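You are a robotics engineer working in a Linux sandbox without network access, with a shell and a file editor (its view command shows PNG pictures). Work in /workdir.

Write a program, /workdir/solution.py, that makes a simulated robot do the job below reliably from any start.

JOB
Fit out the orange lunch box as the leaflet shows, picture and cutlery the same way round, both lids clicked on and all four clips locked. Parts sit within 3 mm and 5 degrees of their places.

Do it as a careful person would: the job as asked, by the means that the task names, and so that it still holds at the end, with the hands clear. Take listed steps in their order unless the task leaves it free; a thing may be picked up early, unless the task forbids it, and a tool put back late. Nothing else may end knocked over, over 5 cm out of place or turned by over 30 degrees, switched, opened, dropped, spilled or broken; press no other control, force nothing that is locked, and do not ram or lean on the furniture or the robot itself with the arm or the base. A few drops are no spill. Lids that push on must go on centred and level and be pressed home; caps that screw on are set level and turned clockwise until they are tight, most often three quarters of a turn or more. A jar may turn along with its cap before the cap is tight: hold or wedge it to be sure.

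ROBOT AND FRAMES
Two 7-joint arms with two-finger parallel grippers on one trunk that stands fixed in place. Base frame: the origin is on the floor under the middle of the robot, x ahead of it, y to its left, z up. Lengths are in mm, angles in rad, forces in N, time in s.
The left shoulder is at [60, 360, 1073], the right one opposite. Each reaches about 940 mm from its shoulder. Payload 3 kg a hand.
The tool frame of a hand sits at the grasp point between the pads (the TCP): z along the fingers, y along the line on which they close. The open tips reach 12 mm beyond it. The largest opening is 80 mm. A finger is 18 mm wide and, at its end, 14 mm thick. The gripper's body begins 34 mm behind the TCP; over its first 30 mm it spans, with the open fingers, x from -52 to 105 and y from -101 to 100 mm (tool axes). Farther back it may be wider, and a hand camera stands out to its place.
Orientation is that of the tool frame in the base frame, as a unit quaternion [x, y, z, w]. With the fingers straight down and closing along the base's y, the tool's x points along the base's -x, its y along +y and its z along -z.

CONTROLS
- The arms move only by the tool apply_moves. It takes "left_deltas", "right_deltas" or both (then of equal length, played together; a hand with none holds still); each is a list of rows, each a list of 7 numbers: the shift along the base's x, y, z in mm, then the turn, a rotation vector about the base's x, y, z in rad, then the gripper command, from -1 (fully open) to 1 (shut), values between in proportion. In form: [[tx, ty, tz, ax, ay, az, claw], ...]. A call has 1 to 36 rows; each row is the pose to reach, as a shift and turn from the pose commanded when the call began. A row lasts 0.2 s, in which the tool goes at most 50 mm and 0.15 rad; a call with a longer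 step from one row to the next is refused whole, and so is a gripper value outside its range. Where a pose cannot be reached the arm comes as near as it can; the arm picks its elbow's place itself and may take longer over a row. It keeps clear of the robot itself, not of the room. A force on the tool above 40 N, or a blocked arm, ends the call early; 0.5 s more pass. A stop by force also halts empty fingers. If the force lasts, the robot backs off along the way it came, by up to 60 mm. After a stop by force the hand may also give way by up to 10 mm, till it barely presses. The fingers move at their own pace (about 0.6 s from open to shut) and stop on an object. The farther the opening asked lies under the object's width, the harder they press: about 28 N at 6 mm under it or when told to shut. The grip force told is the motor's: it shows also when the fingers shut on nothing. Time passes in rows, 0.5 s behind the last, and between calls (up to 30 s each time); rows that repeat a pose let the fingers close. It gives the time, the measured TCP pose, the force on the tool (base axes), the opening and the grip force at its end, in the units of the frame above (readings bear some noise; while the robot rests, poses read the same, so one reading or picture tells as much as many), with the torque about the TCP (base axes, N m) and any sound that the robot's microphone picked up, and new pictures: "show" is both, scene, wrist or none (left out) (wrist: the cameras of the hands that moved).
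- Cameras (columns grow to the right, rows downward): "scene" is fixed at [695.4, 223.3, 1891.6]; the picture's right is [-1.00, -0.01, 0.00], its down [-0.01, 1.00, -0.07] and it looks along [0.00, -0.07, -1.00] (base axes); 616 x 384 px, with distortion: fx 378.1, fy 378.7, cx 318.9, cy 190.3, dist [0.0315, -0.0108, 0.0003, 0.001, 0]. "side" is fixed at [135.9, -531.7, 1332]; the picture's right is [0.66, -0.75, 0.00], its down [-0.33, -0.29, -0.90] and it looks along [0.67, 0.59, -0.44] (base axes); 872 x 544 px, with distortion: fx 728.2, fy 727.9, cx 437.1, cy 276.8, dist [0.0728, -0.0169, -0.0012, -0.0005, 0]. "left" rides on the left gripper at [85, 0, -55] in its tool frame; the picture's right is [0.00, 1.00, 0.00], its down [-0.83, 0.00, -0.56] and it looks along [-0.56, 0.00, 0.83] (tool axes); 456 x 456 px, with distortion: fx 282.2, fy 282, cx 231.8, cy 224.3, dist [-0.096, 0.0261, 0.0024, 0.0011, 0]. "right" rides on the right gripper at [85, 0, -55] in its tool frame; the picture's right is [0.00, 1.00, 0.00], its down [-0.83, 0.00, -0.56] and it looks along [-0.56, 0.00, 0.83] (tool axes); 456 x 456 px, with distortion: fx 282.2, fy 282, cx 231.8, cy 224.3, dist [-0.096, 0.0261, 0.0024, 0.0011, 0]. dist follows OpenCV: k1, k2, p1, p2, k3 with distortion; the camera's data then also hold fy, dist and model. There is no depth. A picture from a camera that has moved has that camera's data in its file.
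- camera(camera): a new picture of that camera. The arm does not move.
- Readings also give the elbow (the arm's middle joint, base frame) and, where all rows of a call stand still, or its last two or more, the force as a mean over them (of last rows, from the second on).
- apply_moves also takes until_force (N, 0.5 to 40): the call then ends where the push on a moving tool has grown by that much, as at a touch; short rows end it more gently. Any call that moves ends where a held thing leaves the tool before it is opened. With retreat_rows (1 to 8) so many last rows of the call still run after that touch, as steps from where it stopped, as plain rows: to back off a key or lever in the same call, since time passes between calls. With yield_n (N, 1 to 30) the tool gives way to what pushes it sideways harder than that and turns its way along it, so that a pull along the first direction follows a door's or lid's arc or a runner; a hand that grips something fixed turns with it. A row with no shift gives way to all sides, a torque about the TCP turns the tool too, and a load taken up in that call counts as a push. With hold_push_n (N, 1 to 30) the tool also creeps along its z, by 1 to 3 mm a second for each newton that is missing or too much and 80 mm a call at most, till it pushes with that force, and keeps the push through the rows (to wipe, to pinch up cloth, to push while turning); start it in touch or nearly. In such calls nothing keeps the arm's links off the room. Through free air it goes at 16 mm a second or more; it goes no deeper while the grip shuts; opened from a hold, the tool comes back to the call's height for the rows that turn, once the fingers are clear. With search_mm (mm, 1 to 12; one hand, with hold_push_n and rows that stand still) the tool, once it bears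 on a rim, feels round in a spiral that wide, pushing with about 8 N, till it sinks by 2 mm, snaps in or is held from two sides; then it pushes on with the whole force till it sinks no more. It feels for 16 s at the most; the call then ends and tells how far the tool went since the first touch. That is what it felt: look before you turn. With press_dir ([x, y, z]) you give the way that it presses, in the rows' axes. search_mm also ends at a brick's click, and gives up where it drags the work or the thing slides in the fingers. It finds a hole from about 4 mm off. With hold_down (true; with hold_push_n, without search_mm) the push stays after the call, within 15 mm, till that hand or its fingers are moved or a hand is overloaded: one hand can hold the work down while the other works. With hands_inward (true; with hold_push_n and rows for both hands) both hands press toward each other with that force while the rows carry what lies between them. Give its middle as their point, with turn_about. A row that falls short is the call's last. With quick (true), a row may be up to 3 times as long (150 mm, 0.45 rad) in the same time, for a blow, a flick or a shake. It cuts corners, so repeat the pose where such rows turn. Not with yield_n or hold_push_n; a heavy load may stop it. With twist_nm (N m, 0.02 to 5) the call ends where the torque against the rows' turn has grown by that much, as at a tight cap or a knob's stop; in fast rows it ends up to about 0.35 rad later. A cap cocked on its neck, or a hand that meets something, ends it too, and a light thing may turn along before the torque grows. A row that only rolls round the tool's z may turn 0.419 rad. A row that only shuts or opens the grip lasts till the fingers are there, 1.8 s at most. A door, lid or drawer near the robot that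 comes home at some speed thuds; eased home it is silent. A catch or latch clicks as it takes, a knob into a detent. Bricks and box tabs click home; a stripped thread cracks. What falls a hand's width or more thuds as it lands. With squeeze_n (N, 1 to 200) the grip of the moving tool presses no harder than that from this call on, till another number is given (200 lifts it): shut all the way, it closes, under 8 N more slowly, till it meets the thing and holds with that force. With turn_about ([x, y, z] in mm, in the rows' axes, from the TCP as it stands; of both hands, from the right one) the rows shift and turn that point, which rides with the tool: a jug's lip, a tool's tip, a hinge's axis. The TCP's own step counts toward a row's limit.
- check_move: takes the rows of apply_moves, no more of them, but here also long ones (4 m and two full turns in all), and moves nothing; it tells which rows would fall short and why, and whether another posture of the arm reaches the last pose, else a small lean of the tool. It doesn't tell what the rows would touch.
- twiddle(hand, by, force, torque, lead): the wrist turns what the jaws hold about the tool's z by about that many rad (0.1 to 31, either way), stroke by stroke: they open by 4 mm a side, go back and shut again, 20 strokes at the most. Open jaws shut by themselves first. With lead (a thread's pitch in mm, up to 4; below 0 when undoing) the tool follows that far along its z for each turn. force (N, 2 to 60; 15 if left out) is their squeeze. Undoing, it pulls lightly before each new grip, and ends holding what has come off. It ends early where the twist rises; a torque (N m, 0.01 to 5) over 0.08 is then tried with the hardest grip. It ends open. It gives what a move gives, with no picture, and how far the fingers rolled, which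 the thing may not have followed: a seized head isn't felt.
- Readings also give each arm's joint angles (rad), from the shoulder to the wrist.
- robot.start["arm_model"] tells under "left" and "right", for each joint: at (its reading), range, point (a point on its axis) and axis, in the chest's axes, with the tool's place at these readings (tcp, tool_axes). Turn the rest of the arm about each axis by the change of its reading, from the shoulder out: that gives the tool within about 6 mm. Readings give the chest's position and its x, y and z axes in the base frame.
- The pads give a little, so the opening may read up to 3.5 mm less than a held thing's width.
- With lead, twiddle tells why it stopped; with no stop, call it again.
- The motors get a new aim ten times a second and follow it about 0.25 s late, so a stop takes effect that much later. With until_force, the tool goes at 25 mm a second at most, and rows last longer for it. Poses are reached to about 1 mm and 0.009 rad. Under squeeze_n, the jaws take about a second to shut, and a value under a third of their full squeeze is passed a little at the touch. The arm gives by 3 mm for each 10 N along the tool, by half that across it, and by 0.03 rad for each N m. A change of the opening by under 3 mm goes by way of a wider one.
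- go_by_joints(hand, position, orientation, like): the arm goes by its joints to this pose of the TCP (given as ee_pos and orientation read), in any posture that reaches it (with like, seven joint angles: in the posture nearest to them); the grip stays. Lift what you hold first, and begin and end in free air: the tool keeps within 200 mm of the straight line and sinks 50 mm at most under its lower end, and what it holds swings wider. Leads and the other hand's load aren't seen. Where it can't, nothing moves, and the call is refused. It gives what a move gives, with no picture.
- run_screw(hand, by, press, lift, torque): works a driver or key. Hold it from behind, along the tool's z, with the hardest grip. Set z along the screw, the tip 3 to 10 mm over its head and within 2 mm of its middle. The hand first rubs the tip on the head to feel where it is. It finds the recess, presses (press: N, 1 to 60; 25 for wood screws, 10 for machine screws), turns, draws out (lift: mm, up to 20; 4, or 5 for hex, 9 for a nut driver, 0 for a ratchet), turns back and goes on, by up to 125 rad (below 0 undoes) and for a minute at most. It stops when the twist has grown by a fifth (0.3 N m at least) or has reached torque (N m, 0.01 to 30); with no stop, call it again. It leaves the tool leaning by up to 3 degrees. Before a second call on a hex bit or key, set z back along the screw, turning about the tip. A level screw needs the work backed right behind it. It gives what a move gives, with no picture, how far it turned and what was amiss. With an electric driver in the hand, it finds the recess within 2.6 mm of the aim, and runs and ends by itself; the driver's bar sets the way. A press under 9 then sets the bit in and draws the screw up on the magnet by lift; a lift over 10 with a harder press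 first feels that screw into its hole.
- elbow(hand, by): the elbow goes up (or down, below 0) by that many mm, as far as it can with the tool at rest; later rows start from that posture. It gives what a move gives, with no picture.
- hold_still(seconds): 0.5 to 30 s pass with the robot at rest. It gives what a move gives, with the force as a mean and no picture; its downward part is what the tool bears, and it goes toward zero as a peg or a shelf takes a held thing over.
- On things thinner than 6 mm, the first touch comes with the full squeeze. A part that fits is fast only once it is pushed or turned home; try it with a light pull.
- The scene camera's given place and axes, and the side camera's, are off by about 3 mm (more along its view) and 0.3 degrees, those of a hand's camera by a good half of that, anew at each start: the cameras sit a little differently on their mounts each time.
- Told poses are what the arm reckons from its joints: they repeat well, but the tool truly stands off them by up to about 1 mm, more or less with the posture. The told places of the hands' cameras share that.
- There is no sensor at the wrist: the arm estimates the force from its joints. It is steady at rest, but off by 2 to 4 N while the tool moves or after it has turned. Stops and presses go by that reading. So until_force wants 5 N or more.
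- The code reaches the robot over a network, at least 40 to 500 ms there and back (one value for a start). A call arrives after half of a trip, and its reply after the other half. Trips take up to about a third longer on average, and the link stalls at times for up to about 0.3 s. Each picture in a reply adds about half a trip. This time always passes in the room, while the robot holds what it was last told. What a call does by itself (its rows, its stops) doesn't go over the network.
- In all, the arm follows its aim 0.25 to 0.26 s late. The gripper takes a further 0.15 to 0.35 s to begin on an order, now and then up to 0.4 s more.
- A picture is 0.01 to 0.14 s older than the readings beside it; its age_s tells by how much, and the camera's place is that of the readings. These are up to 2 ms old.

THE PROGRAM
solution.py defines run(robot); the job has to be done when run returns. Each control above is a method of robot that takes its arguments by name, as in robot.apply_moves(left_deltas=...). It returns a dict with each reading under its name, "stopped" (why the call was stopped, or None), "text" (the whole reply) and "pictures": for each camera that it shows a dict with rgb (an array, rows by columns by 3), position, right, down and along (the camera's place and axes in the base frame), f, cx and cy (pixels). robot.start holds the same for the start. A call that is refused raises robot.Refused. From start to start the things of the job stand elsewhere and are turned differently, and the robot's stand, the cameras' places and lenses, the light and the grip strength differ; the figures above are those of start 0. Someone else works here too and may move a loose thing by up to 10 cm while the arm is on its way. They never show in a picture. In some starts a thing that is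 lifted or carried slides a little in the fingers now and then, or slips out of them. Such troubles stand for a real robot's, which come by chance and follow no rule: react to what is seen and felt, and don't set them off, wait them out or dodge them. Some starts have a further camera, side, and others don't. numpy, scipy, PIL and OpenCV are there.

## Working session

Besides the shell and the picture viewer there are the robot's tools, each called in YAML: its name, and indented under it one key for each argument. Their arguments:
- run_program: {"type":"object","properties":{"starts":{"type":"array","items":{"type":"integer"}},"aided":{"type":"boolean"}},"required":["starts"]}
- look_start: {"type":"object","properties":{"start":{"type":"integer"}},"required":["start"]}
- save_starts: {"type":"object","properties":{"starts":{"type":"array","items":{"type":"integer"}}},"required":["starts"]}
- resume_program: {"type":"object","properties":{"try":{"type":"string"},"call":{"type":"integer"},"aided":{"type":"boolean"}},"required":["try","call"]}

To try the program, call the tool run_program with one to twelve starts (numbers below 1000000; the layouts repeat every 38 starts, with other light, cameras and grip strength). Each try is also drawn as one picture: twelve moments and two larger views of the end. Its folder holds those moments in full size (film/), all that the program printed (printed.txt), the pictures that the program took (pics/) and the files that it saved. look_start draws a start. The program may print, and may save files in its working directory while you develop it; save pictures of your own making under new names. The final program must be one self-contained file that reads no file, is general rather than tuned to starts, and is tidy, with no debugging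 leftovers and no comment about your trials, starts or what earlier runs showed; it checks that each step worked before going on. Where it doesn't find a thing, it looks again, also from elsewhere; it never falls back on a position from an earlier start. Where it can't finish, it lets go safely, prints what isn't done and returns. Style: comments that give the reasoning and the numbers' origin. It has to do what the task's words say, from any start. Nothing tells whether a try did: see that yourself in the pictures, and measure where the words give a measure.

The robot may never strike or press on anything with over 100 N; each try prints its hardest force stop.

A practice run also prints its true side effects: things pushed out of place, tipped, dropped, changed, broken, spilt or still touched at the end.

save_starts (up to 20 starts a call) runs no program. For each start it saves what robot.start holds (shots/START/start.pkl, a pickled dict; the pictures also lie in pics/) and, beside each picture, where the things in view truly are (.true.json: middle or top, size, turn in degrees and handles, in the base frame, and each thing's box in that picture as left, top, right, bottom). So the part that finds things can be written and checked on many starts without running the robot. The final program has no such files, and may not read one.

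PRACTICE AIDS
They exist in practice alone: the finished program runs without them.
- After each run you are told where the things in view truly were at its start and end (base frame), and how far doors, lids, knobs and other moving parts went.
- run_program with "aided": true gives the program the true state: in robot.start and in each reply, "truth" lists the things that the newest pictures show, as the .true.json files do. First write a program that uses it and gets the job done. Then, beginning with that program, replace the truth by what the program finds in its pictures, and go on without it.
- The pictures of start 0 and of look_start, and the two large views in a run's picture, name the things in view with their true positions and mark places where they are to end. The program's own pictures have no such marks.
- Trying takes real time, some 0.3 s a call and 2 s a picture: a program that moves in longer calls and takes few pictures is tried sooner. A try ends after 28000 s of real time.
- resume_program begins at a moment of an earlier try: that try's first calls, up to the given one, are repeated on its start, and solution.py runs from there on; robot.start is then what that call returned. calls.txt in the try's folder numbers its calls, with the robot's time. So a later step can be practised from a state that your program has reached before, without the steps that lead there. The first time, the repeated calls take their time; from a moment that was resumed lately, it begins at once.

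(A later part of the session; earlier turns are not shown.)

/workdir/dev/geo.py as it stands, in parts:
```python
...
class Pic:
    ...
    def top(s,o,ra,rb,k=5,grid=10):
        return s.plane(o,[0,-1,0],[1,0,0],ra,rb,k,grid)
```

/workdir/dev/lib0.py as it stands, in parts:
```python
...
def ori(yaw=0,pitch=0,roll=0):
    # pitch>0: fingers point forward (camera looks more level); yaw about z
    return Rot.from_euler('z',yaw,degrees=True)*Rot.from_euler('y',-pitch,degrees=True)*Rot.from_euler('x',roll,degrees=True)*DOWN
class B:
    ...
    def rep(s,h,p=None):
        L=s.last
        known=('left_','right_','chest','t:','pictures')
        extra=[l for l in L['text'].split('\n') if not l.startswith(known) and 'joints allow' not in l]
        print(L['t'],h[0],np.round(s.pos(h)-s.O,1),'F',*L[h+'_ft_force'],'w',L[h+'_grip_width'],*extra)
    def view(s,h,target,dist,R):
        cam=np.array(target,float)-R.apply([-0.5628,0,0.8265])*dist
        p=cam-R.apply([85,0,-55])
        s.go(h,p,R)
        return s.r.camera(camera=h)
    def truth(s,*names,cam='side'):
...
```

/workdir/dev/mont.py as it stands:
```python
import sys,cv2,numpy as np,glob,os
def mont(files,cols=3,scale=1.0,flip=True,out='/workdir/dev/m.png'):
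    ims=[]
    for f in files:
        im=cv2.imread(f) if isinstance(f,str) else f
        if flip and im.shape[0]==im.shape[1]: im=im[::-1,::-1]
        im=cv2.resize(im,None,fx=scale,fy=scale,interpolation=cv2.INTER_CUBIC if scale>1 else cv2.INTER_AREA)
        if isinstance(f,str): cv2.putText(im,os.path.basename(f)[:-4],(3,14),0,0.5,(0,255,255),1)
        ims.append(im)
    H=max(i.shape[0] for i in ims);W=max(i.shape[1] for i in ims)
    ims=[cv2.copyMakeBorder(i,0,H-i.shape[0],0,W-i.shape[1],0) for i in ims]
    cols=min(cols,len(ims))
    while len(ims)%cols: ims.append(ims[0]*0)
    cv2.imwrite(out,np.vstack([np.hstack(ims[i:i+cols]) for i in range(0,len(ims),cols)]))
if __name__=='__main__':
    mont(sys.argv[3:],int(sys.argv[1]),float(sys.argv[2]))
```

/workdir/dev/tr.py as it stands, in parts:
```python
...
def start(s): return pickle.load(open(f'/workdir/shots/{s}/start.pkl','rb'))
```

View /workdir/dev/m.png

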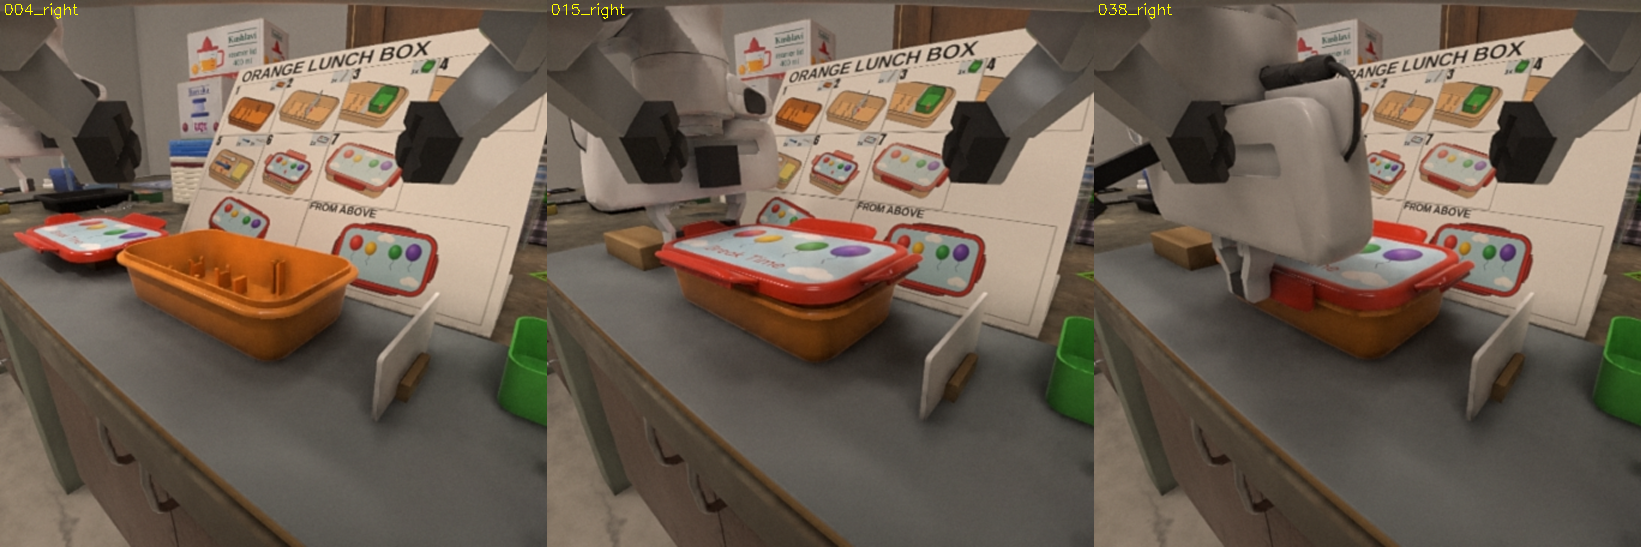

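```bash
cd /workdir; sed -i "s/extra=\[l for l/extra=[l[:60] for l/" dev/lib0.py; cat dev/lib0.py > solution.py; cat >> solution.py <<'E'
def run(robot):
    b=B(robot)
    X,Y=685,235; O=np.array([X,Y,0.]); b.O=O
    def go(p=None,R=None,**k): return b.go('left',None if p is None else O+p,R,**k)
    def fine(p,R,**k):
        go(p,R,v=False,hold=1,**k); go(p,R,hold=1,v=False)
    T=lambda *n,c='left': b.truth(*n,'orange lunch box',cam=c)
    R=ori(0)
    fine([-5,-160,850],R,w=20)
    go([-5,-160,808],R,step=10,hold=1)
    go(w=0)
    go([-5,-160,880],R,step=10)
    go([0,-18,880],R,step=25)
    fine([0,-18,848],R)
    T('divider')
    go([0,-18,806],R,step=2,until_force=6)
    T('divider')
    go(w=14)
    go([0,-18,880],R,step=20)
    T('divider')
    # tub from inside
    fine([36,-235,840],R,w=6)
    go([36,-235,800],R,step=10,hold=1)
    go(w=26,hold=2); print(b.last['left_gripper_force'])
    go([36,-235,880],R,step=10)
    T('tub')
    go([0,-55,880],R,step=25)
    fine([0,-55,840],R)
    T('tub')
    go([0,-55,798],R,step=2,until_force=6)
    T('tub')
    go(w=6)
    go([0,-55,880],R,step=20)
    T('tub')
    go([-100,50,950],R)
    # ferry tub lid
    t=b.truth('tub lid',cam='scene')['pickle tub lid']; c=np.array(t['centre'])
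    Rg=ori(t['yaw']+270)
    b.go('right',c+[0,0,60],Rg,w=70,hold=1)
    b.go('right',c+[0,0,10],Rg,step=5,until_force=6)
    b.truth('tub lid',cam='right')
    b.go('right',w=0)
    b.go('right',c+[0,0,80],Rg,step=10)
    b.truth('tub lid',cam='right')
    b.go('right',O+[25,-235,830],ori(90),step=20,hold=1)
    b.go('right',O+[25,-235,780],ori(90),step=3,until_force=6)
    b.go('right',w=70)
    b.go('right',O+[25,-235,860],ori(90))
    b.go('right',[500,-250,950],ori(0))
    t=b.truth('tub lid',cam='scene')['pickle tub lid']; c=np.array(t['centre'])-O
    R=ori(t['yaw']%180)
    fine(c+[0,0,50],R,w=80)
    go(c+[0,0,12],R,step=4,until_force=6)
    T('tub lid')
    go(w=0)
    go(c+[0,0,100],R,step=10)
    R=ori(90)
    go([0,-55,875],R,step=20)
    c=np.array(T('tub lid','tub')['pickle tub']['centre'])-O
    fine(c+[0,0,45],R)
    T('tub lid','tub')
    go(c+[0,0,20],R,step=1,until_force=6)
    T('tub lid','tub')
    go(w=79)
    go(c+[0,0,70],R,step=5)
    T('tub lid','tub')
    go(w=0)
    go(c+[0,0,20],R,step=2,until_force=15)
    go(c+[0,0,90],R,step=20)
    T('tub lid','tub')
    for n,x,x2 in(('fork',-80,-21),('spoon',-38,21)):
        go([x,-269,880],R,w=24,v=False)
        fine([x,-269,820],R)
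        go([x,-269,788],R,step=5,until_force=6)
        go(w=0)
        go([x,-269,870],R,step=10)
        go([x2,53,870],R,step=25,v=False)
        fine([x2,53,815],R)
        T('small '+n)
        go([x2,53,785],R,step=1.5,until_force=6)
        go(w=20)
        go([x2,53,880],R,step=10)
        T('small '+n)
E
```

```text
(no output)
```

run_program:
  starts: [23]
  aided: true

```text
start 23: the program ran to its end; ended at 158 s after 91 calls; force stops 0; side effects: none; picture: runs/009_start23/film.png
truly, at the start (base frame, mm): lunch box divider middle [680.0, 75.0, 791.0], turned -90.0 degrees; pickle tub middle [721.0, 0.0, 785.0], turned -90.0 degrees; small spoon middle [647.0, -50.0, 784.0], turned -90.0 degrees; small fork middle [605.0, -50.0, 783.0], turned -90.0 degrees; pickle tub lid middle [717.0, -169.0, 771.0], turned -166.0 degrees; balloon lunch box lid middle [675.0, 485.0, 799.0], turned -90.0 degrees; purple lunch box left end clip middle [695.0, -380.0, 932.0], turned to -0.0 degrees (shut 0.0, open 110.0); purple lunch box near side clip middle [635.0, -484.0, 932.0], turned to -0.0 degrees (shut 0.0, open 110.0); purple lunch box lid middle [700.0, -480.0, 941.0], turned -87.0 degrees; purple lunch box middle [700.0, -480.0, 915.0], turned -87.0 degrees; orange lunch box middle [685.0, 235.0, 794.0], turned -90.0 degrees; orange lunch box right end clip middle [675.0, 371.0, 805.0], turned to 110.0 degrees (shut 0.0, open 110.0); lunch box work board middle [665.0, 235.0, 779.0], turned -90.0 degrees; purple lunch box far side clip middle [764.0, -477.0, 932.0], turned to -0.0 degrees (shut 0.0, open 110.0); orange lunch box near side clip middle [600.0, 485.0, 805.0], turned to 110.0 degrees (shut 0.0, open 110.0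)
truly, at the end (base frame, mm): lunch box divider middle [686.0, 220.0, 794.0], turned -91.0 degrees; pickle tub middle [685.0, 184.0, 788.0], turned -91.0 degrees; small spoon middle [706.0, 273.0, 792.0], turned -92.0 degrees; small fork middle [667.0, 275.0, 791.0], turned -91.0 degrees; pickle tub lid middle [690.0, -232.0, 766.0], turned -174.0 degrees; balloon lunch box lid middle [675.0, 485.0, 799.0], turned -90.0 degrees; orange lunch box middle [686.0, 238.0, 794.0], turned -91.0 degrees; orange lunch box right end clip middle [675.0, 371.0, 805.0], turned to 109.9 degrees (shut 0.0, open 110.0); lunch box work board middle [665.0, 235.0, 779.0], turned -90.0 degrees; lunch box leaflet middle [879.0, 249.0, 893.0], turned -90.0 degrees; orange lunch box far side clip middle [750.0, 485.0, 805.0], turned to 109.9 degrees (shut 0.0, open 110.0); purple lunch box left end clip middle [695.0, -380.0, 932.0], turned to -0.0 degrees (shut 0.0, open 110.0); orange lunch box near side clip middle [601.0, 485.0, 805.0], turned to 109.9 degrees (shut 0.0, open 110.0); purple lunch box near side clip middle [635.0, -484.0, 932.0], turned to -0.0 degrees (shut 0.0, open 110.0); purple lunch box lid middle [700.0, -480.0, 941.0], turned -87.0 degrees; purple lunch box middle [700.0, -480.0, 915.0], turned -87.0 degrees
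truly, parts that move: purple lunch box left end clip turns from 0 (shut) to 110 (open) degrees: -0 at the start, -0 to -0 on the way, -0 at the end; purple lunch box near side clip turns from 0 (shut) to 110 (open) degrees: -0 at the start, -0 to -0 on the way, -0 at the end; orange lunch box right end clip turns from 0 (shut) to 110 (open) degrees: 110 at the start, 109.9 to 110 on the way, 109.9 at the end; purple lunch box far side clip turns from 0 (shut) to 110 (open) degrees: -0 at the start, -0 to -0 on the way, -0 at the end; orange lunch box near side clip turns from 0 (shut) to 110 (open) degrees: 110 at the start, 109.9 to 110 on the way, 109.9 at the end; pink lunch box right end clip turns from 0 (shut) to 110 (open) degrees: -0 at the start, -0 to -0 on the way, -0 at the end; orange lunch box far side clip turns from 0 (shut) to 110 (open) degrees: 110 at the start, 109.9 to 110 on the way, 109.9 at the end; orange lunch box left end clip turns from 0 (shut) to 110 (open) degrees: 110 at the start, 110 to 110 on the way, 110 at the end
s the arm can: ro the left forearm leant on something, up to 7 N
  | pickle tub lid [690, -232, 766] -174.0 tilt 0  | orange lunch box [685, 235, 794] -90.0 tilt 0
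81.3 l [ -11.9 -383.4  834.9] F 0.0 0.4 -2.0 w 0.0
82.1 l [ -11.9 -383.4  834.9] F 0.0 0.5 -1.7 w 0.0 left hand out of reach, approached as far as the arm can: ro
86.1 l [  0.5 -55.5 876. ] F -0.2 0.2 -2.7 w 0.0
  | pickle tub [685, 180, 788] -90.0 tilt 0  | pickle tub lid [690, -232, 766] -174.0 tilt 0  | orange lunch box [685, 235, 794] -90.0 tilt 0
  | pickle tub [685, 180, 788] -90.0 tilt 0  | pickle tub lid [690, -232, 766] -174.0 tilt 0  | orange lunch box [685, 235, 794] -90.0 tilt 0
94.2 l [  0.4 -55.3 807.9] F -0.3 0.2 -0.3 w 0.0
  | pickle tub [685, 180, 788] -90.0 tilt 0  | pickle tub lid [690, -232, 766] -174.0 tilt 0  | orange lunch box [685, 235, 794] -90.0 tilt 0
100.0 l [  0.4 -55.2 807.9] F -0.4 -0.3 -0.1 w 41.4
102.8 l [ -0.5 -54.9 857.8] F 1.5 0.0 -2.4 w 41.4
  | pickle tub [685, 180, 838] -90.0 tilt 1  | pickle tub lid [690, -232, 766] -174.0 tilt 0  | orange lunch box [685, 235, 794] -90.0 tilt 0
104.6 l [ -0.5 -55.  857.7] F 1.4 -0.6 -1.9 w 0.0
110.2 l [  0.4 -54.7 808.2] F -1.7 -0.2 2.2 w 0.0
111.6 l [ -0.4 -54.6 877.3] F -1.0 -0.3 3.4 w 0.0
  | pickle tub [685, 180, 788] -90.0 tilt 0  | pickle tub lid [690, -232, 766] -174.0 tilt 0  | orange lunch box [685, 235, 794] -90.0 tilt 0
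117.8 l [ -79.6 -268.7  787.1] F 0.4 -1.7 1.9 w 23.9
119.0 l [ -79.7 -269.   787.4] F 0.1 -1.7 1.0 w 8.8
121.4 l [ -80.  -269.   870.6] F -0.9 -1.5 0.6 w 8.8
  | small fork [664, 272, 810] -90.0 tilt 0  | orange lunch box [685, 235, 794] -90.0 tilt 0
131.1 l [-20.7  52.8 795.2] F 0.9 -0.2 2.4 w 8.8 stopped in row 17 (left hand): the force on the tool changed
132.3 l [-20.7  52.8 795.2] F 1.4 -0.1 1.4 w 19.7
134.7 l [-21.5  52.8 880.1] F 0.2 -0.6 1.2 w 19.7
  | small fork [661, 272, 791] -88.0 tilt 0  | orange lunch box [683, 236, 794] -88.0 tilt 0
141.3 l [ -38.  -269.5  787.5] F 1.4 2.2 -0.5 w 23.8
142.5 l [ -37.9 -269.3  787.5] F 2.0 1.9 -0.8 w 8.8
144.9 l [ -38.8 -269.4  869.5] F -0.3 2.2 -2.3 w 8.8
  | small spoon [706, 272, 811] -90.0 tilt 0  | orange lunch box [683, 236, 794] -88.0 tilt 0
153.9 l [ 21.5  52.8 801.4] F 0.1 -0.2 1.5 w 8.8 stopped in row 13 (left hand): the force on the tool changed
155.6 l [ 21.4  52.9 801.4] F -0.7 -0.4 0.8 w 19.7
157.8 l [ 21.1  53.3 880.1] F -1.4 -0.5 -0.8 w 19.7
  | small spoon [706, 273, 792] -92.0 tilt 0  | orange lunch box [686, 238, 794] -91.0 tilt 0
```

```bash
cd /workdir; head -38 runs/009_start23/printed.txt | sed 's/balloon lunch box//; s/orange lunch//; s/ side clip//g; s/ end clip//g'; F=($(ls runs/009_start23/pics/*.png | grep -v "000_\|scene")); python3 dev/mont.py 5 0.85 ${F[@]}
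```

```text
5.2 l [  -4.5 -159.6  807.5] F -0.9 0.8 -1.3 w 19.6
6.4 l [  -4.5 -159.6  807.5] F -0.4 0.3 -0.2 w 2.2
8.6 l [  -5.6 -160.3  879.6] F 0.5 0.9 1.7 w 2.2
10.4 l [ -0.2 -18.5 880.9] F 0.3 -0.3 -0.9 w 2.2
  | lunch box divider [685, 217, 832] -90.0 tilt 1  |  box [685, 235, 794] -90.0 tilt 0
17.8 l [  0.8 -17.9 810.6] F -0.4 1.5 -1.0 w 2.2 stopped in row 22 (left hand): the force on the tool changed
  | lunch box divider [686, 217, 794] -90.0 tilt 0  |  box [685, 235, 794] -90.0 tilt 0
19.1 l [  0.4 -18.1 810.6] F -0.5 1.6 -0.7 w 14.3
20.5 l [ -0.5 -17.5 879.6] F 2.5 2.5 -1.3 w 14.3
  | lunch box divider [685, 216, 794] -90.0 tilt 0  |  box [685, 235, 794] -90.0 tilt 0
25.3 l [  36.7 -234.6  799.3] F -0.5 2.2 0.9 w 6.6
31.3 l [  36.8 -234.6  799.4] F 1.0 1.6 0.8 w 18.2
0.1
33.9 l [  36.  -235.2  880.5] F 1.1 1.5 -1.8 w 18.2
  | pickle tub [720, -1, 866] -90.0 tilt 1  |  box [685, 235, 794] -90.0 tilt 0
36.2 l [ -0.8 -55.6 880. ] F 1.0 0.5 0.4 w 18.2
  | pickle tub [684, 179, 826] -90.0 tilt 1  |  box [685, 235, 794] -90.0 tilt 0
43.6 l [  1.  -55.  802.3] F 0.4 -1.1 0.3 w 18.2 stopped in row 22 (left hand): the force on the tool changed
  | pickle tub [685, 180, 788] -90.0 tilt 1  |  box [685, 235, 794] -90.0 tilt 0
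45.8 l [  0.9 -55.  802.2] F 1.3 -0.4 -0.1 w 7.3
47.1 l [ -0.8 -55.1 879.9] F -0.9 -0.5 -1.7 w 7.0
  | pickle tub [685, 180, 788] -90.0 tilt 0  |  box [685, 235, 794] -90.0 tilt 0
48.7 l [-100.5   50.2  949.9] F 1.0 0.5 -1.1 w 7.0
  | pickle tub lid [717, -169, 771] -166.0 tilt 9
52.3 r [  32.2 -404.2  831.1] F -4.7 -2.6 3.4 w 70.0
55.1 r [  31.6 -403.8  780.6] F -0.5 0.7 0.7 w 70.0
  | pickle tub lid [690, -232, 766] -174.0 tilt 0
56.9 r [  31.6 -403.7  780.8] F -0.6 0.7 0.8 w 0.0
59.1 r [  32.2 -404.2  851.6] F -0.9 0.4 0.8 w 0.0
  | pickle tub lid [690, -232, 766] -174.0 tilt 0
61.8 r [  24.7 -234.6  829.8] F 0.8 -0.5 -0.3 w 0.0
65.8 r [  25.4 -235.   781.2] F -1.6 -0.9 3.2 w 0.0
67.7 r [  25.3 -234.9  781.3] F -1.0 0.5 -0.1 w 69.7
68.7 r [  24.1 -235.4  858.1] F 0.3 0.3 0.4 w 69.7
71.7 r [-184.3 -484.8  949.7] F 4.9 1.7 -2.6 w 69.7
  | pickle tub lid [690, -232, 766] -174.0 tilt 0
79.3 l [ -12.  -383.6  835.1] F 0.4 1.2 -0.9 w 79.7 left hand out of reach, approached as far as the arm can: ro the left forearm leant on something, up to 7 N
  | pickle tub lid [690, -232, 766] -174.0 tilt 0  |  box [685, 235, 794] -90.0 tilt 0
```

View /workdir/dev/m.png

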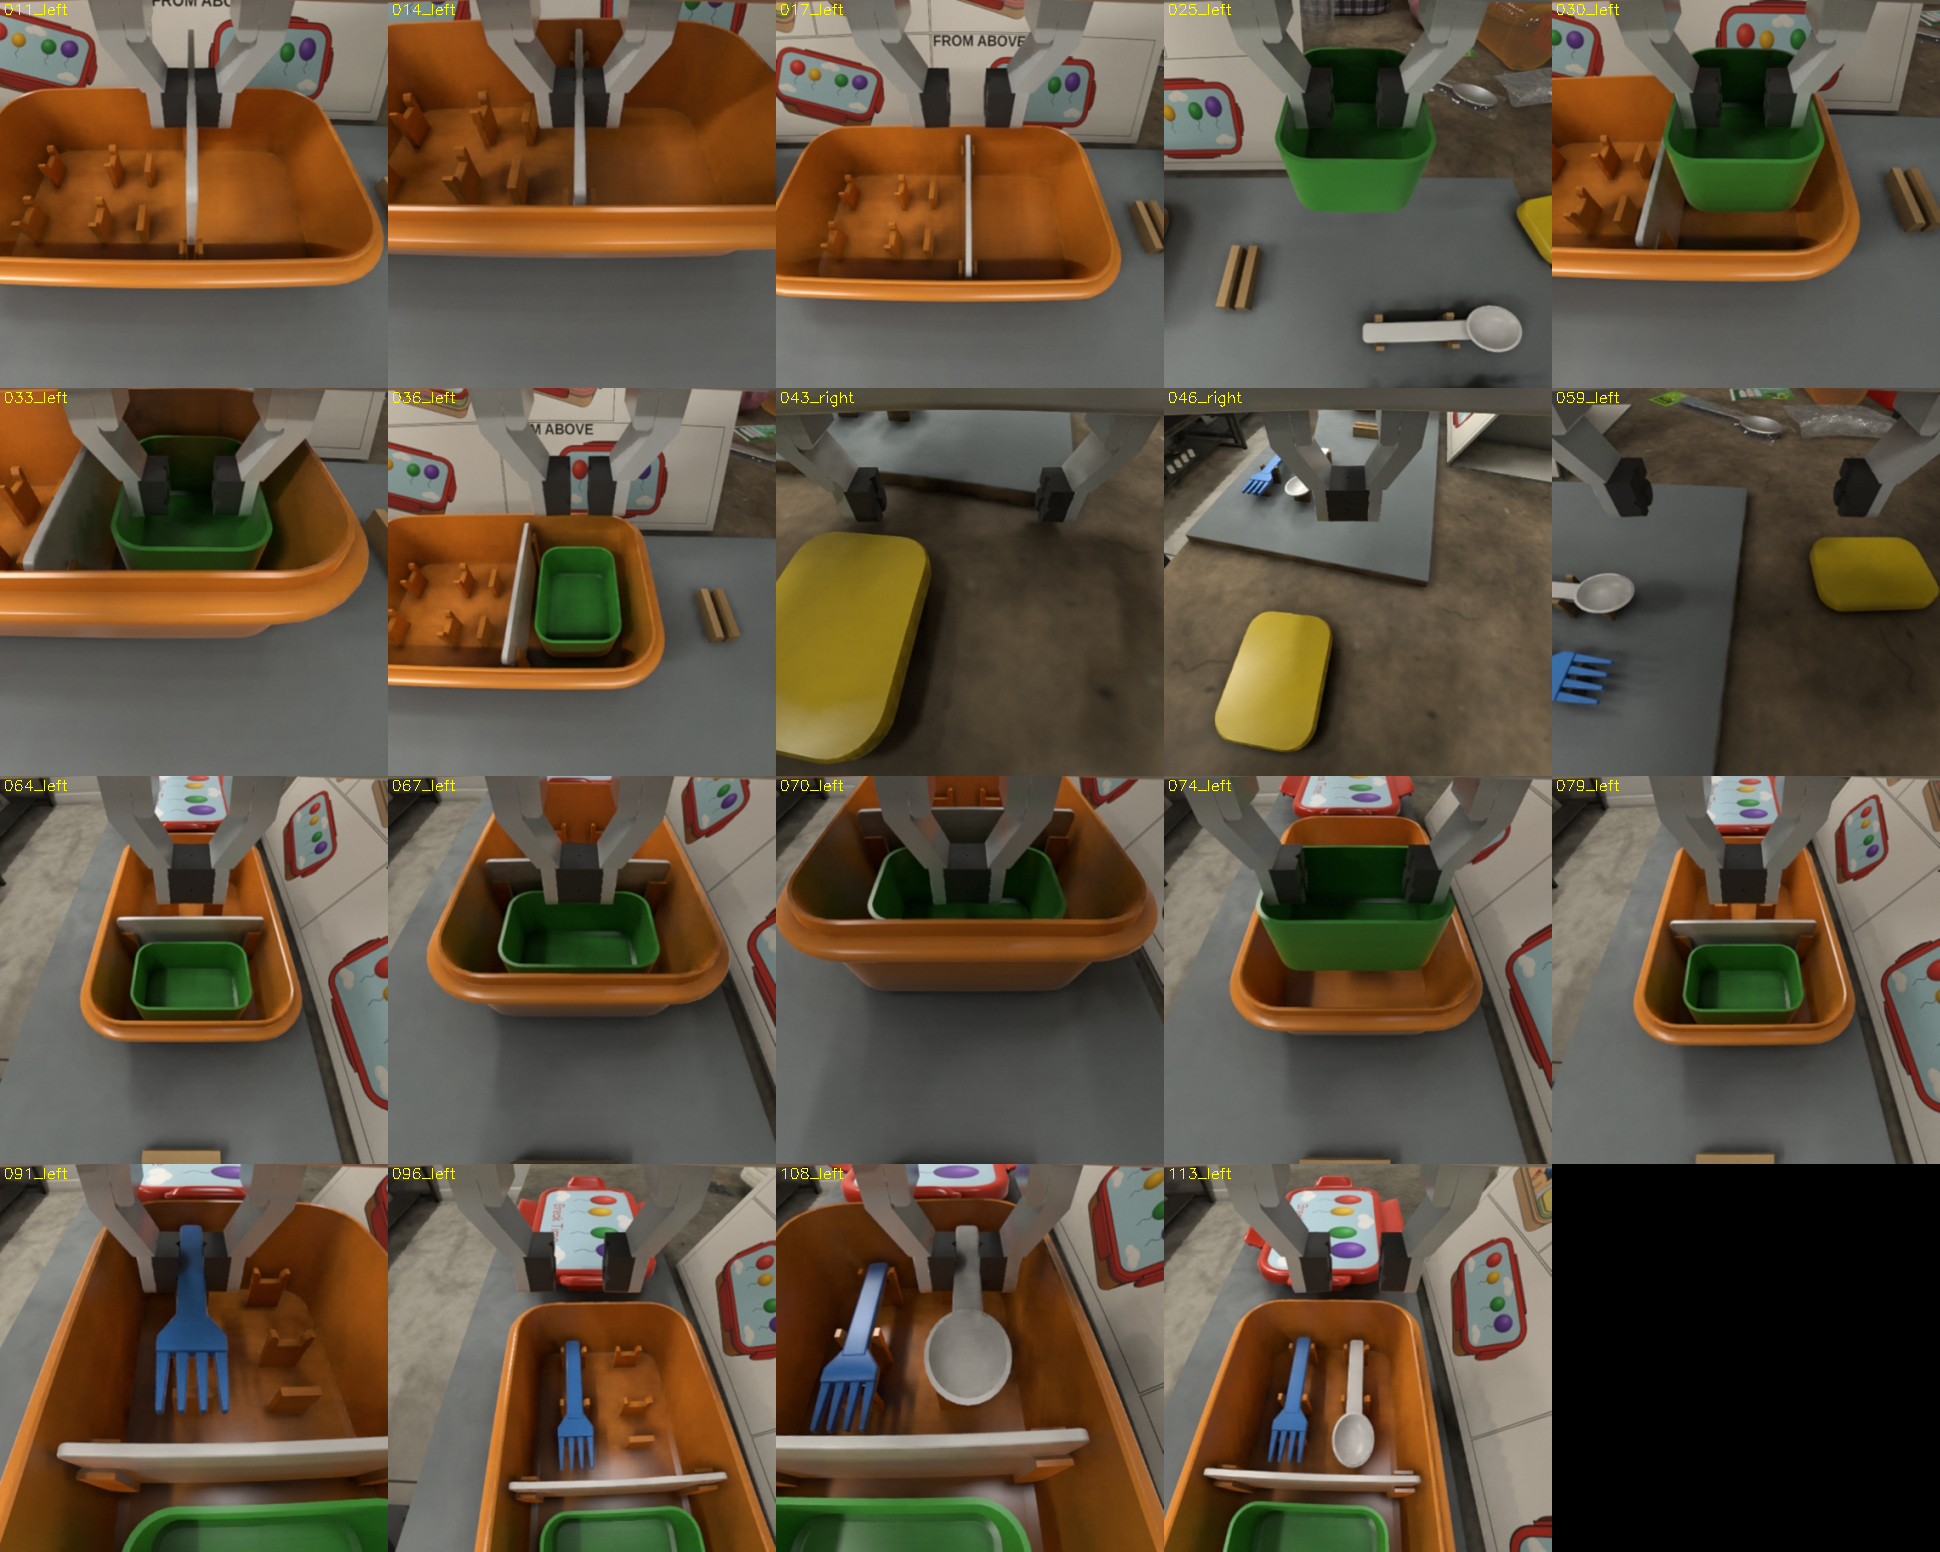

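```bash
cd /workdir; ls runs/009_start23/film; cat dev/lib0.py > solution.py; cat >> solution.py <<'E'
def run(robot):
    b=B(robot)
    X,Y=685,235; O=np.array([X,Y,0.]); b.O=O
    def go(p=None,R=None,**k): return b.go('left',None if p is None else O+p,R,**k)
    def fine(p,R,**k):
        go(p,R,v=False,hold=1,**k); go(p,R,hold=1,v=False)
    T=lambda *n,c='left': b.truth(*n,'orange lunch box',cam=c)
    J=lambda: print(b.last['left_joint angles'],b.last['left_elbow'])
    J()
    for i in range(3):
        t=b.truth('tub lid',cam='right' if i else 'scene')['pickle tub lid']; c=np.array(t['centre'])
        Rg=ori(t['yaw']+270)
        b.go('right',c+[0,0,60],Rg,w=70,hold=1)
    b.go('right',c+[0,0,10],Rg,step=5,until_force=6)
    b.go('right',w=0)
    b.go('right',c+[0,0,80],Rg,step=10)
    b.go('right',O+[-60,-200,900],ori(90,60),step=25,hold=1)
    b.view('left',O+[-60,-200,900],200,ori(-90,45))
    J()
    go([-100,50,950],ori(0))
    b.go('right',O+[25,-235,830],ori(90),step=20,hold=1)
    b.go('right',O+[25,-235,780],ori(90),step=3,until_force=6)
    b.go('right',w=70)
    b.go('right',O+[25,-235,860],ori(90))
    b.go('right',[500,-250,950],ori(0))
    t=b.truth('tub lid',cam='scene')['pickle tub lid']; c=np.array(t['centre'])-O
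    R=ori((t['yaw']+45)%180-45)
    fine(c+[0,0,50],R,w=80)
    J()
    go(c+[0,0,12],R,step=4,until_force=6)
    T('tub lid')
    go(w=0)
    go(c+[0,0,100],R,step=10)
    R=ori(90)
    go([0,-55,875],R,step=20)
    c=np.array(T('tub lid','tub')['pickle tub']['centre'])-O
    fine(c+[0,0,45],R)
    T('tub lid','tub')
    go(c+[0,0,20],R,step=1,until_force=6)
    T('tub lid','tub')
    go(w=79)
    go(c+[0,0,70],R,step=5)
    T('tub lid','tub')
    go(w=0)
    go(c+[0,0,20],R,step=2,until_force=15)
    go(c+[0,0,90],R,step=20)
    T('tub lid','tub')
E
```

```text
00_0s.png
01_10s.png
02_31s.png
03_44s.png
04_49s.png
05_62s.png
06_77s.png
07_94s.png
08_110s.png
09_125s.png
10_148s.png
11_158s.png
```

resume_program:
  try: "009_start23"
  call: 35
  aided: true

```text
start 23: the program ran to its end; ended at 126 s after 39 calls; force stops 2, the hardest at 40 N; side effects: none; picture: runs/010_start23/film.png
truly, at the start (base frame, mm): lunch box divider middle [680.0, 75.0, 791.0], turned -90.0 degrees; pickle tub middle [721.0, 0.0, 785.0], turned -90.0 degrees; small spoon middle [647.0, -50.0, 784.0], turned -90.0 degrees; small fork middle [605.0, -50.0, 783.0], turned -90.0 degrees; pickle tub lid middle [717.0, -169.0, 771.0], turned -166.0 degrees; balloon lunch box lid middle [675.0, 485.0, 799.0], turned -90.0 degrees; purple lunch box left end clip middle [695.0, -380.0, 932.0], turned to -0.0 degrees (shut 0.0, open 110.0); purple lunch box near side clip middle [635.0, -484.0, 932.0], turned to -0.0 degrees (shut 0.0, open 110.0); purple lunch box lid middle [700.0, -480.0, 941.0], turned -87.0 degrees; purple lunch box middle [700.0, -480.0, 915.0], turned -87.0 degrees; orange lunch box middle [685.0, 235.0, 794.0], turned -90.0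 degrees; orange lunch box right end clip middle [675.0, 371.0, 805.0], turned to 110.0 degrees (shut 0.0, open 110.0); lunch box work board middle [665.0, 235.0, 779.0], turned -90.0 degrees; purple lunch box far side clip middle [764.0, -477.0, 932.0], turned to -0.0 degrees (shut 0.0, open 110.0); orange lunch box near side clip middle [600.0, 485.0, 805.0], turned to 110.0 degrees (shut 0.0, open 110.0)
truly, at the end (base frame, mm): lunch box divider middle [686.0, 216.0, 794.0], turned -90.0 degrees; pickle tub middle [687.0, 178.0, 788.0], turned -90.0 degrees; small spoon middle [650.0, -51.0, 784.0], turned -89.0 degrees; small fork middle [608.0, -51.0, 783.0], turned -90.0 degrees; pickle tub lid middle [690.0, -232.0, 766.0], turned -174.0 degrees; balloon lunch box lid middle [676.0, 485.0, 799.0], turned -90.0 degrees; orange lunch box middle [687.0, 234.0, 794.0], turned -90.0 degrees; lunch box work board middle [667.0, 235.0, 779.0], turned -90.0 degrees; lunch box leaflet middle [879.0, 249.0, 893.0], turned -90.0 degrees; orange lunch box right end clip middle [676.0, 371.0, 805.0], turned to 110.0 degrees (shut 0.0, open 110.0); purple lunch box left end clip middle [695.0, -380.0, 932.0], turned to -0.0 degrees (shut 0.0, open 110.0); purple lunch box near side clip middle [635.0, -484.0, 932.0], turned to -0.0 degrees (shut 0.0, open 110.0); purple lunch box lid middle [700.0, -480.0, 941.0], turned -87.0 degrees; purple lunch box middle [700.0, -480.0, 915.0], turned -87.0 degrees; orange lunch box far side clip middle [750.0, 485.0, 805.0], turned to 110.0 degrees (shut 0.0, open 110.0); orange lunch box near side clip middle [601.0, 484.0, 805.0], turned to 110.0 degrees (shut 0.0, open 110.0)
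truly, parts that move: purple lunch box left end clip turns from 0 (shut) to 110 (open) degrees: -0 at the start, -0 to -0 on the way, -0 at the end; purple lunch box near side clip turns from 0 (shut) to 110 (open) degrees: -0 at the start, -0 to -0 on the way, -0 at the end; orange lunch box right end clip turns from 0 (shut) to 110 (open) degrees: 110 at the start, 110 to 110 on the way, 110 at the end; purple lunch box far side clip turns from 0 (shut) to 110 (open) degrees: -0 at the start, -0 to -0 on the way, -0 at the end; orange lunch box near side clip turns from 0 (shut) to 110 (open) degrees: 110 at the start, 110 to 110 on the way, 110 at the end; pink lunch box right end clip turns from 0 (shut) to 110 (open) degrees: -0 at the start, -0 to -0 on the way, -0 at the end; orange lunch box far side clip turns from 0 (shut) to 110 (open) degrees: 110 at the start, 110 to 110 on the way, 110 at the end; orange lunch box left end clip turns from 0 (shut) to 110 (open) degrees: 110 at the start, 110 to 110 on the way, 110 at the end
 F 0.4 -0.5 0.2 w 7.0 stops so far: 1, the hardest at 40 N
77.1 r [  25.  -234.2  830.6] F 1.5 1.2 -0.2 w 0.0 stops so far: 1, the hardest at 40 N
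81.1 r [  25.1 -235.3  781.1] F -3.3 -1.6 2.8 w 0.0 stops so far: 1, the hardest at 40 N
82.3 r [  25.8 -235.   781.3] F -2.2 -1.4 -0.4 w 63.7 stops so far: 2, the hardest at 40 N stopped in row 1 (right hand): the force on the tool passed 
83.5 r [  25.6 -234.7  860. ] F -1.1 -0.9 -0.1 w 70.3 stops so far: 2, the hardest at 40 N
86.5 r [-186.  -485.3  949.9] F 4.1 1.1 -3.2 w 70.3 stops so far: 2, the hardest at 40 N
  | pickle tub lid [690, -232, 766] -174.0 tilt 0
[0.346, 1.265, 0.766, 0.845, -0.773, 1.25, 1.005] [341.2, 197.9, 1111.0]
93.7 l [ -12.2 -383.7  834.9] F -2.2 1.8 -0.5 w 79.9 left hand out of reach, approached as far as the arm can: ro stops so far: 2, the hardest at 40 N
  | pickle tub lid [690, -232, 766] -174.0 tilt 0  | orange lunch box [687, 234, 794] -90.0 tilt 0
95.5 l [ -11.8 -383.4  835.1] F -1.4 1.4 -1.3 w 0.0 stops so far: 2, the hardest at 40 N
96.3 l [ -11.9 -383.4  835. ] F -1.9 0.7 -1.0 w 0.0 left hand out of reach, approached as far as the arm can: ro stops so far: 2, the hardest at 40 N
100.3 l [ -0.3 -55.6 874.6] F -1.8 -2.2 -2.6 w 0.0 stops so far: 2, the hardest at 40 N
  | pickle tub [687, 179, 788] -90.0 tilt 0  | pickle tub lid [690, -232, 766] -174.0 tilt 0  | orange lunch box [687, 234, 794] -90.0 tilt 0
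  | pickle tub [687, 179, 788] -90.0 tilt 0  | pickle tub lid [690, -232, 766] -174.0 tilt 0  | orange lunch box [687, 234, 794] -90.0 tilt 0
108.2 l [  2.2 -55.7 808.2] F -1.1 -2.3 1.5 w 0.0 stops so far: 2, the hardest at 40 N
  | pickle tub [687, 179, 788] -90.0 tilt 0  | pickle tub lid [690, -232, 766] -174.0 tilt 0  | orange lunch box [687, 234, 794] -90.0 tilt 0
114.0 l [  1.8 -55.7 808.2] F -3.4 -1.1 1.2 w 41.4 stops so far: 2, the hardest at 40 N
116.6 l [  1.5 -56.7 857.7] F -1.3 -1.2 1.1 w 41.4 stops so far: 2, the hardest at 40 N
  | pickle tub [687, 178, 838] -90.0 tilt 0  | pickle tub lid [690, -232, 766] -174.0 tilt 0  | orange lunch box [687, 234, 794] -90.0 tilt 0
118.3 l [  1.7 -56.5 858.7] F -2.7 -0.9 1.6 w 0.0 stops so far: 2, the hardest at 40 N
124.2 l [  2.4 -55.9 807.1] F 0.3 -0.7 1.8 w 0.0 stops so far: 2, the hardest at 40 N
125.6 l [  2.4 -55.5 878.1] F 0.1 1.3 -0.9 w 0.0 stops so far: 2, the hardest at 40 N
  | pickle tub [687, 178, 788] -90.0 tilt 0  | pickle tub lid [690, -232, 766] -174.0 tilt 0  | orange lunch box [687, 234, 794] -90.0 tilt 0
```

```bash
cd /workdir; D=$(ls -d runs/010*); F=($(ls $D/pics/*left.png | tail -6)); python3 dev/mont.py 4 0.8 ${F[@]} runs/009_start23/film/06*
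```

```text
(no output)
```

View /workdir/dev/m.png

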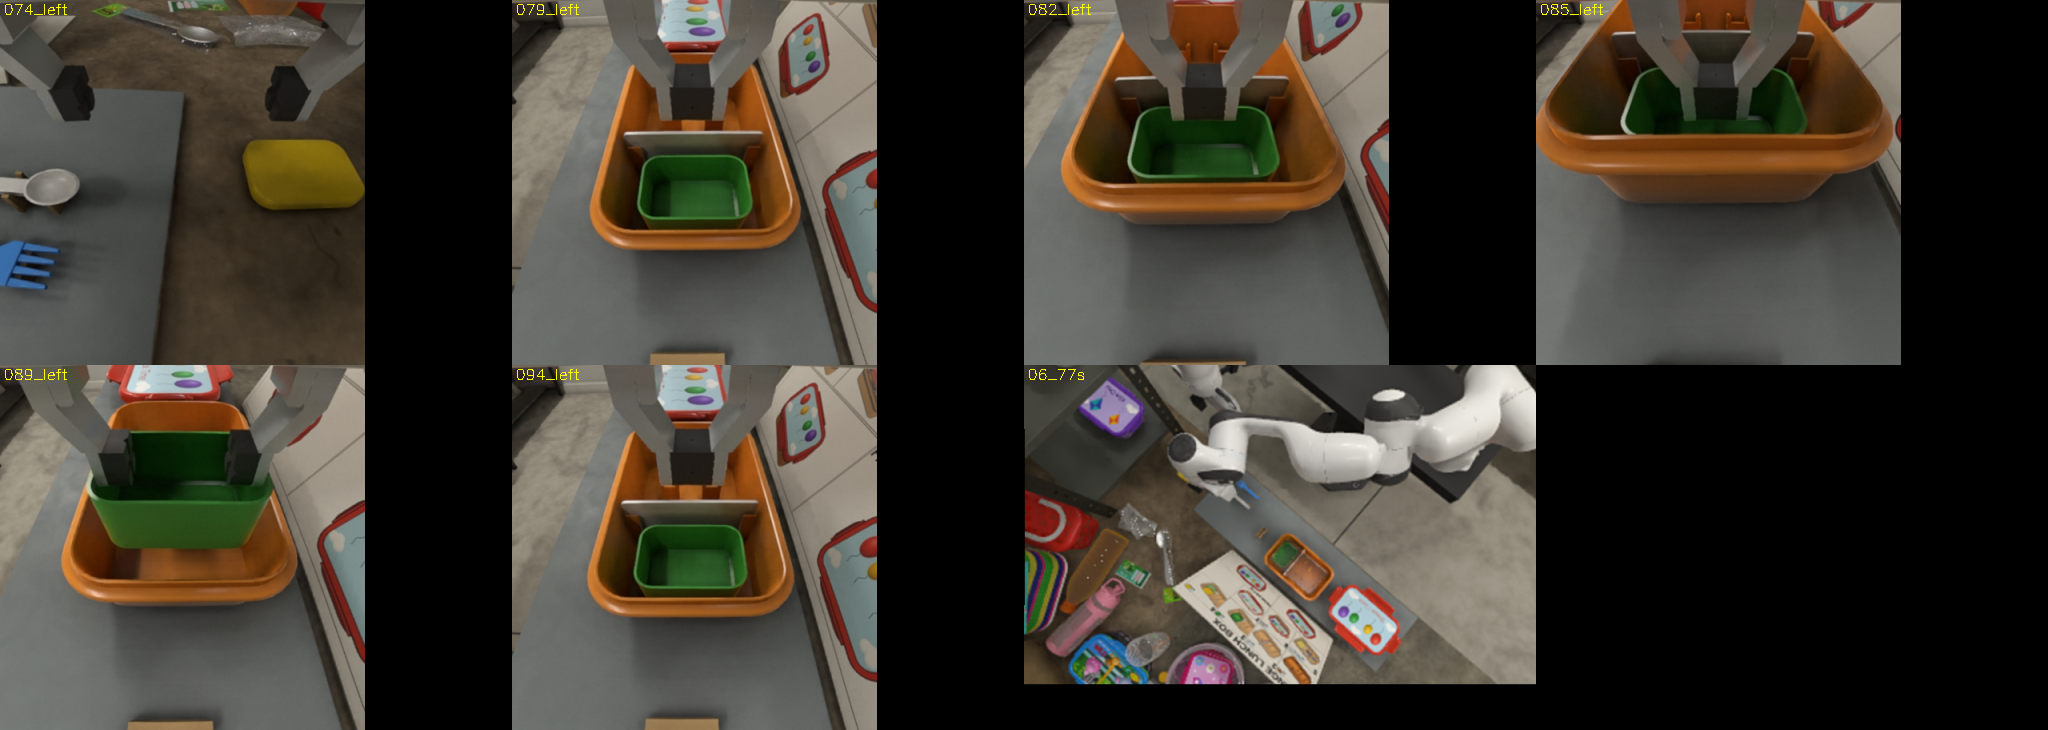

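```bash
cd /workdir; head -14 runs/010_start23/printed.txt; python3 - <<'E'
import sys; sys.path.insert(0,'dev')
from geo import *; from tr import *
ims=[]
for s in (23,10,6):
    T=truth(s); c=T['orange lunch box']['centre']
    p=Pic(start(s)['pictures']['scene'])
    ims.append(p.top([c[0],c[1],760],(100,750),(-200,400),0.95,50))
cv2.imwrite('dev/m.png',np.hstack(ims))
E
```

```text
[0.044, 0.11, 0.099, 2.271, -0.019, 0.757, 0.161] [176.0, 347.1, 1378.2]
  | pickle tub lid [690, -232, 766] -174.0 tilt 0
58.2 r [   8.5 -456.4  820.1] F 0.8 4.3 -1.6 w 63.8 stops so far: 1, the hardest at 40 N stopped in row 3 (right hand): the force on the tool passed 
  | pickle tub lid [690, -232, 766] -174.0 tilt 0
59.9 r [   5.4 -462.9  827.7] F 1.4 9.4 1.6 w 70.1 stops so far: 1, the hardest at 40 N
  | pickle tub lid [690, -232, 766] -174.0 tilt 0
61.1 r [   5.3 -463.2  827.4] F 2.8 16.9 3.0 w 70.1 stops so far: 1, the hardest at 40 N
62.2 r [   5.  -463.5  827.2] F 0.3 0.8 -0.1 w 70.1 stops so far: 1, the hardest at 40 N stopped in row 2 (right hand): the force on the tool changed
63.8 r [   5.2 -463.6  827.1] F -0.3 -0.2 0.1 w 0.0 stops so far: 1, the hardest at 40 N
64.8 r [   5.7 -466.7  845.8] F 0.0 0.4 -2.0 w 0.0 stops so far: 1, the hardest at 40 N
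68.0 r [ -59.8 -201.   899.8] F 3.5 3.2 -2.5 w 0.0 stops so far: 1, the hardest at 40 N
71.2 l [ -60.6 -103.1  958.5] F 1.7 0.5 2.3 w 7.0 stops so far: 1, the hardest at 40 N
[-0.171, 0.323, 0.429, 2.077, 0.932, 0.815, -2.025] [235.0, 355.0, 1349.1]
74.7 l [-99.7  50.7 950.5] F 0.4 -0.5 0.2 w 7.0 stops so far: 1, the hardest at 40 N
```

View /workdir/dev/m.png

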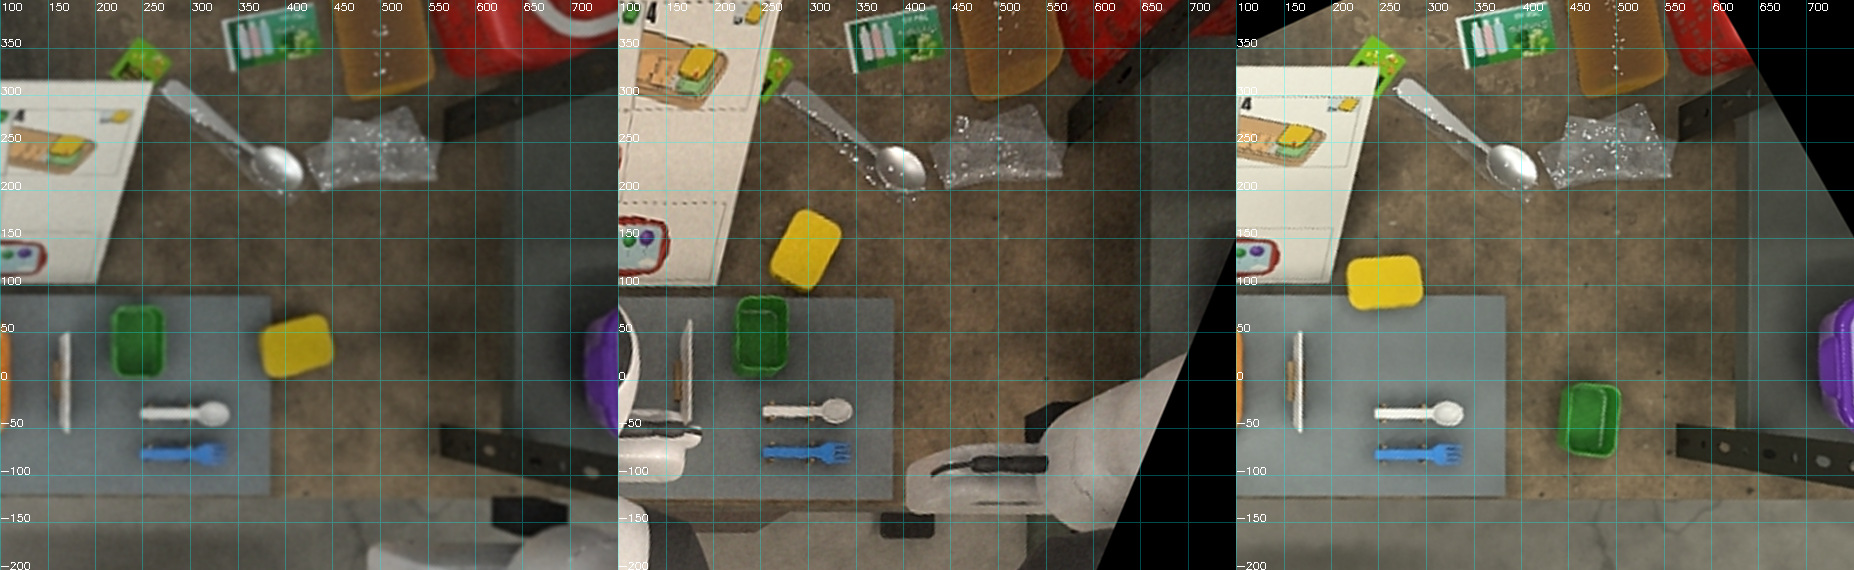

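```bash
cd /workdir; sed -i "s/and 'joints allow' not in l\]/and 'joints allow' not in l and 'so far' not in l]/" dev/lib0.py; cat dev/lib0.py > solution.py; cat >> solution.py <<'E'
def run(robot):
    b=B(robot)
    X,Y=685,235; O=np.array([X,Y,0.]); b.O=O
    def go(p=None,R=None,**k): return b.go('left',None if p is None else O+p,R,**k)
    def fine(p,R,**k):
        go(p,R,v=False,hold=1,**k); go(p,R,hold=1,v=False)
    T=lambda *n,c='left': b.truth(*n,'orange lunch box',cam=c)
    t=b.truth('tub lid',cam='scene')['pickle tub lid']; c=np.array(t['centre'])
    Rg=ori(t['yaw']+90)
    b.go('right',c+[-50,100,200],Rg,w=70,hold=1)
    b.go('right',c+[0,0,60],Rg,w=70,hold=1)
    b.go('right',c+[0,0,10],Rg,step=5,until_force=6)
    b.go('right',w=0)
    b.go('right',c+[0,0,80],Rg,step=10)
    b.go('right',O+[-75,-280,880],Rg,step=25,hold=1)
    b.go('right',O+[-60,-200,900],ori(90,80),step=25,hold=1)
    b.view('left',O+[-60,-200,900],170,ori(-90,60))
    go([-100,50,950],ori(0))
    b.go('right',O+[-75,-180,830],ori(0),step=20,hold=1)
    b.go('right',O+[-75,-180,780],ori(0),step=3,until_force=6)
    b.go('right',w=64)
    b.go('right',O+[-75,-180,860],ori(0))
    b.go('right',[430,-250,950],ori(0))
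    t=b.truth('tub lid',cam='scene')['pickle tub lid']; c=np.array(t['centre'])-O
    R=ori((t['yaw']+45)%180-45)
    fine(c+[0,0,50],R,w=80)
    go(c+[0,0,12],R,step=4,until_force=6)
    T('tub lid')
    go(w=0)
    go(c+[0,0,100],R,step=10)
    R=ori(90)
    go([0,-55,875],R,step=20)
    c=np.array(T('tub lid','tub')['pickle tub']['centre'])-O
    fine(c+[0,0,45],R)
    T('tub lid','tub')
    go(c+[0,0,20],R,step=1,until_force=6)
    T('tub lid','tub')
    go(w=79)
    go(c+[0,0,70],R,step=5)
    T('tub lid','tub')
    go(w=0)
    go(c+[0,0,20],R,step=2,until_force=15)
    go(c+[0,0,90],R,step=20)
    T('tub lid','tub')
E
```

```text
(no output)
```

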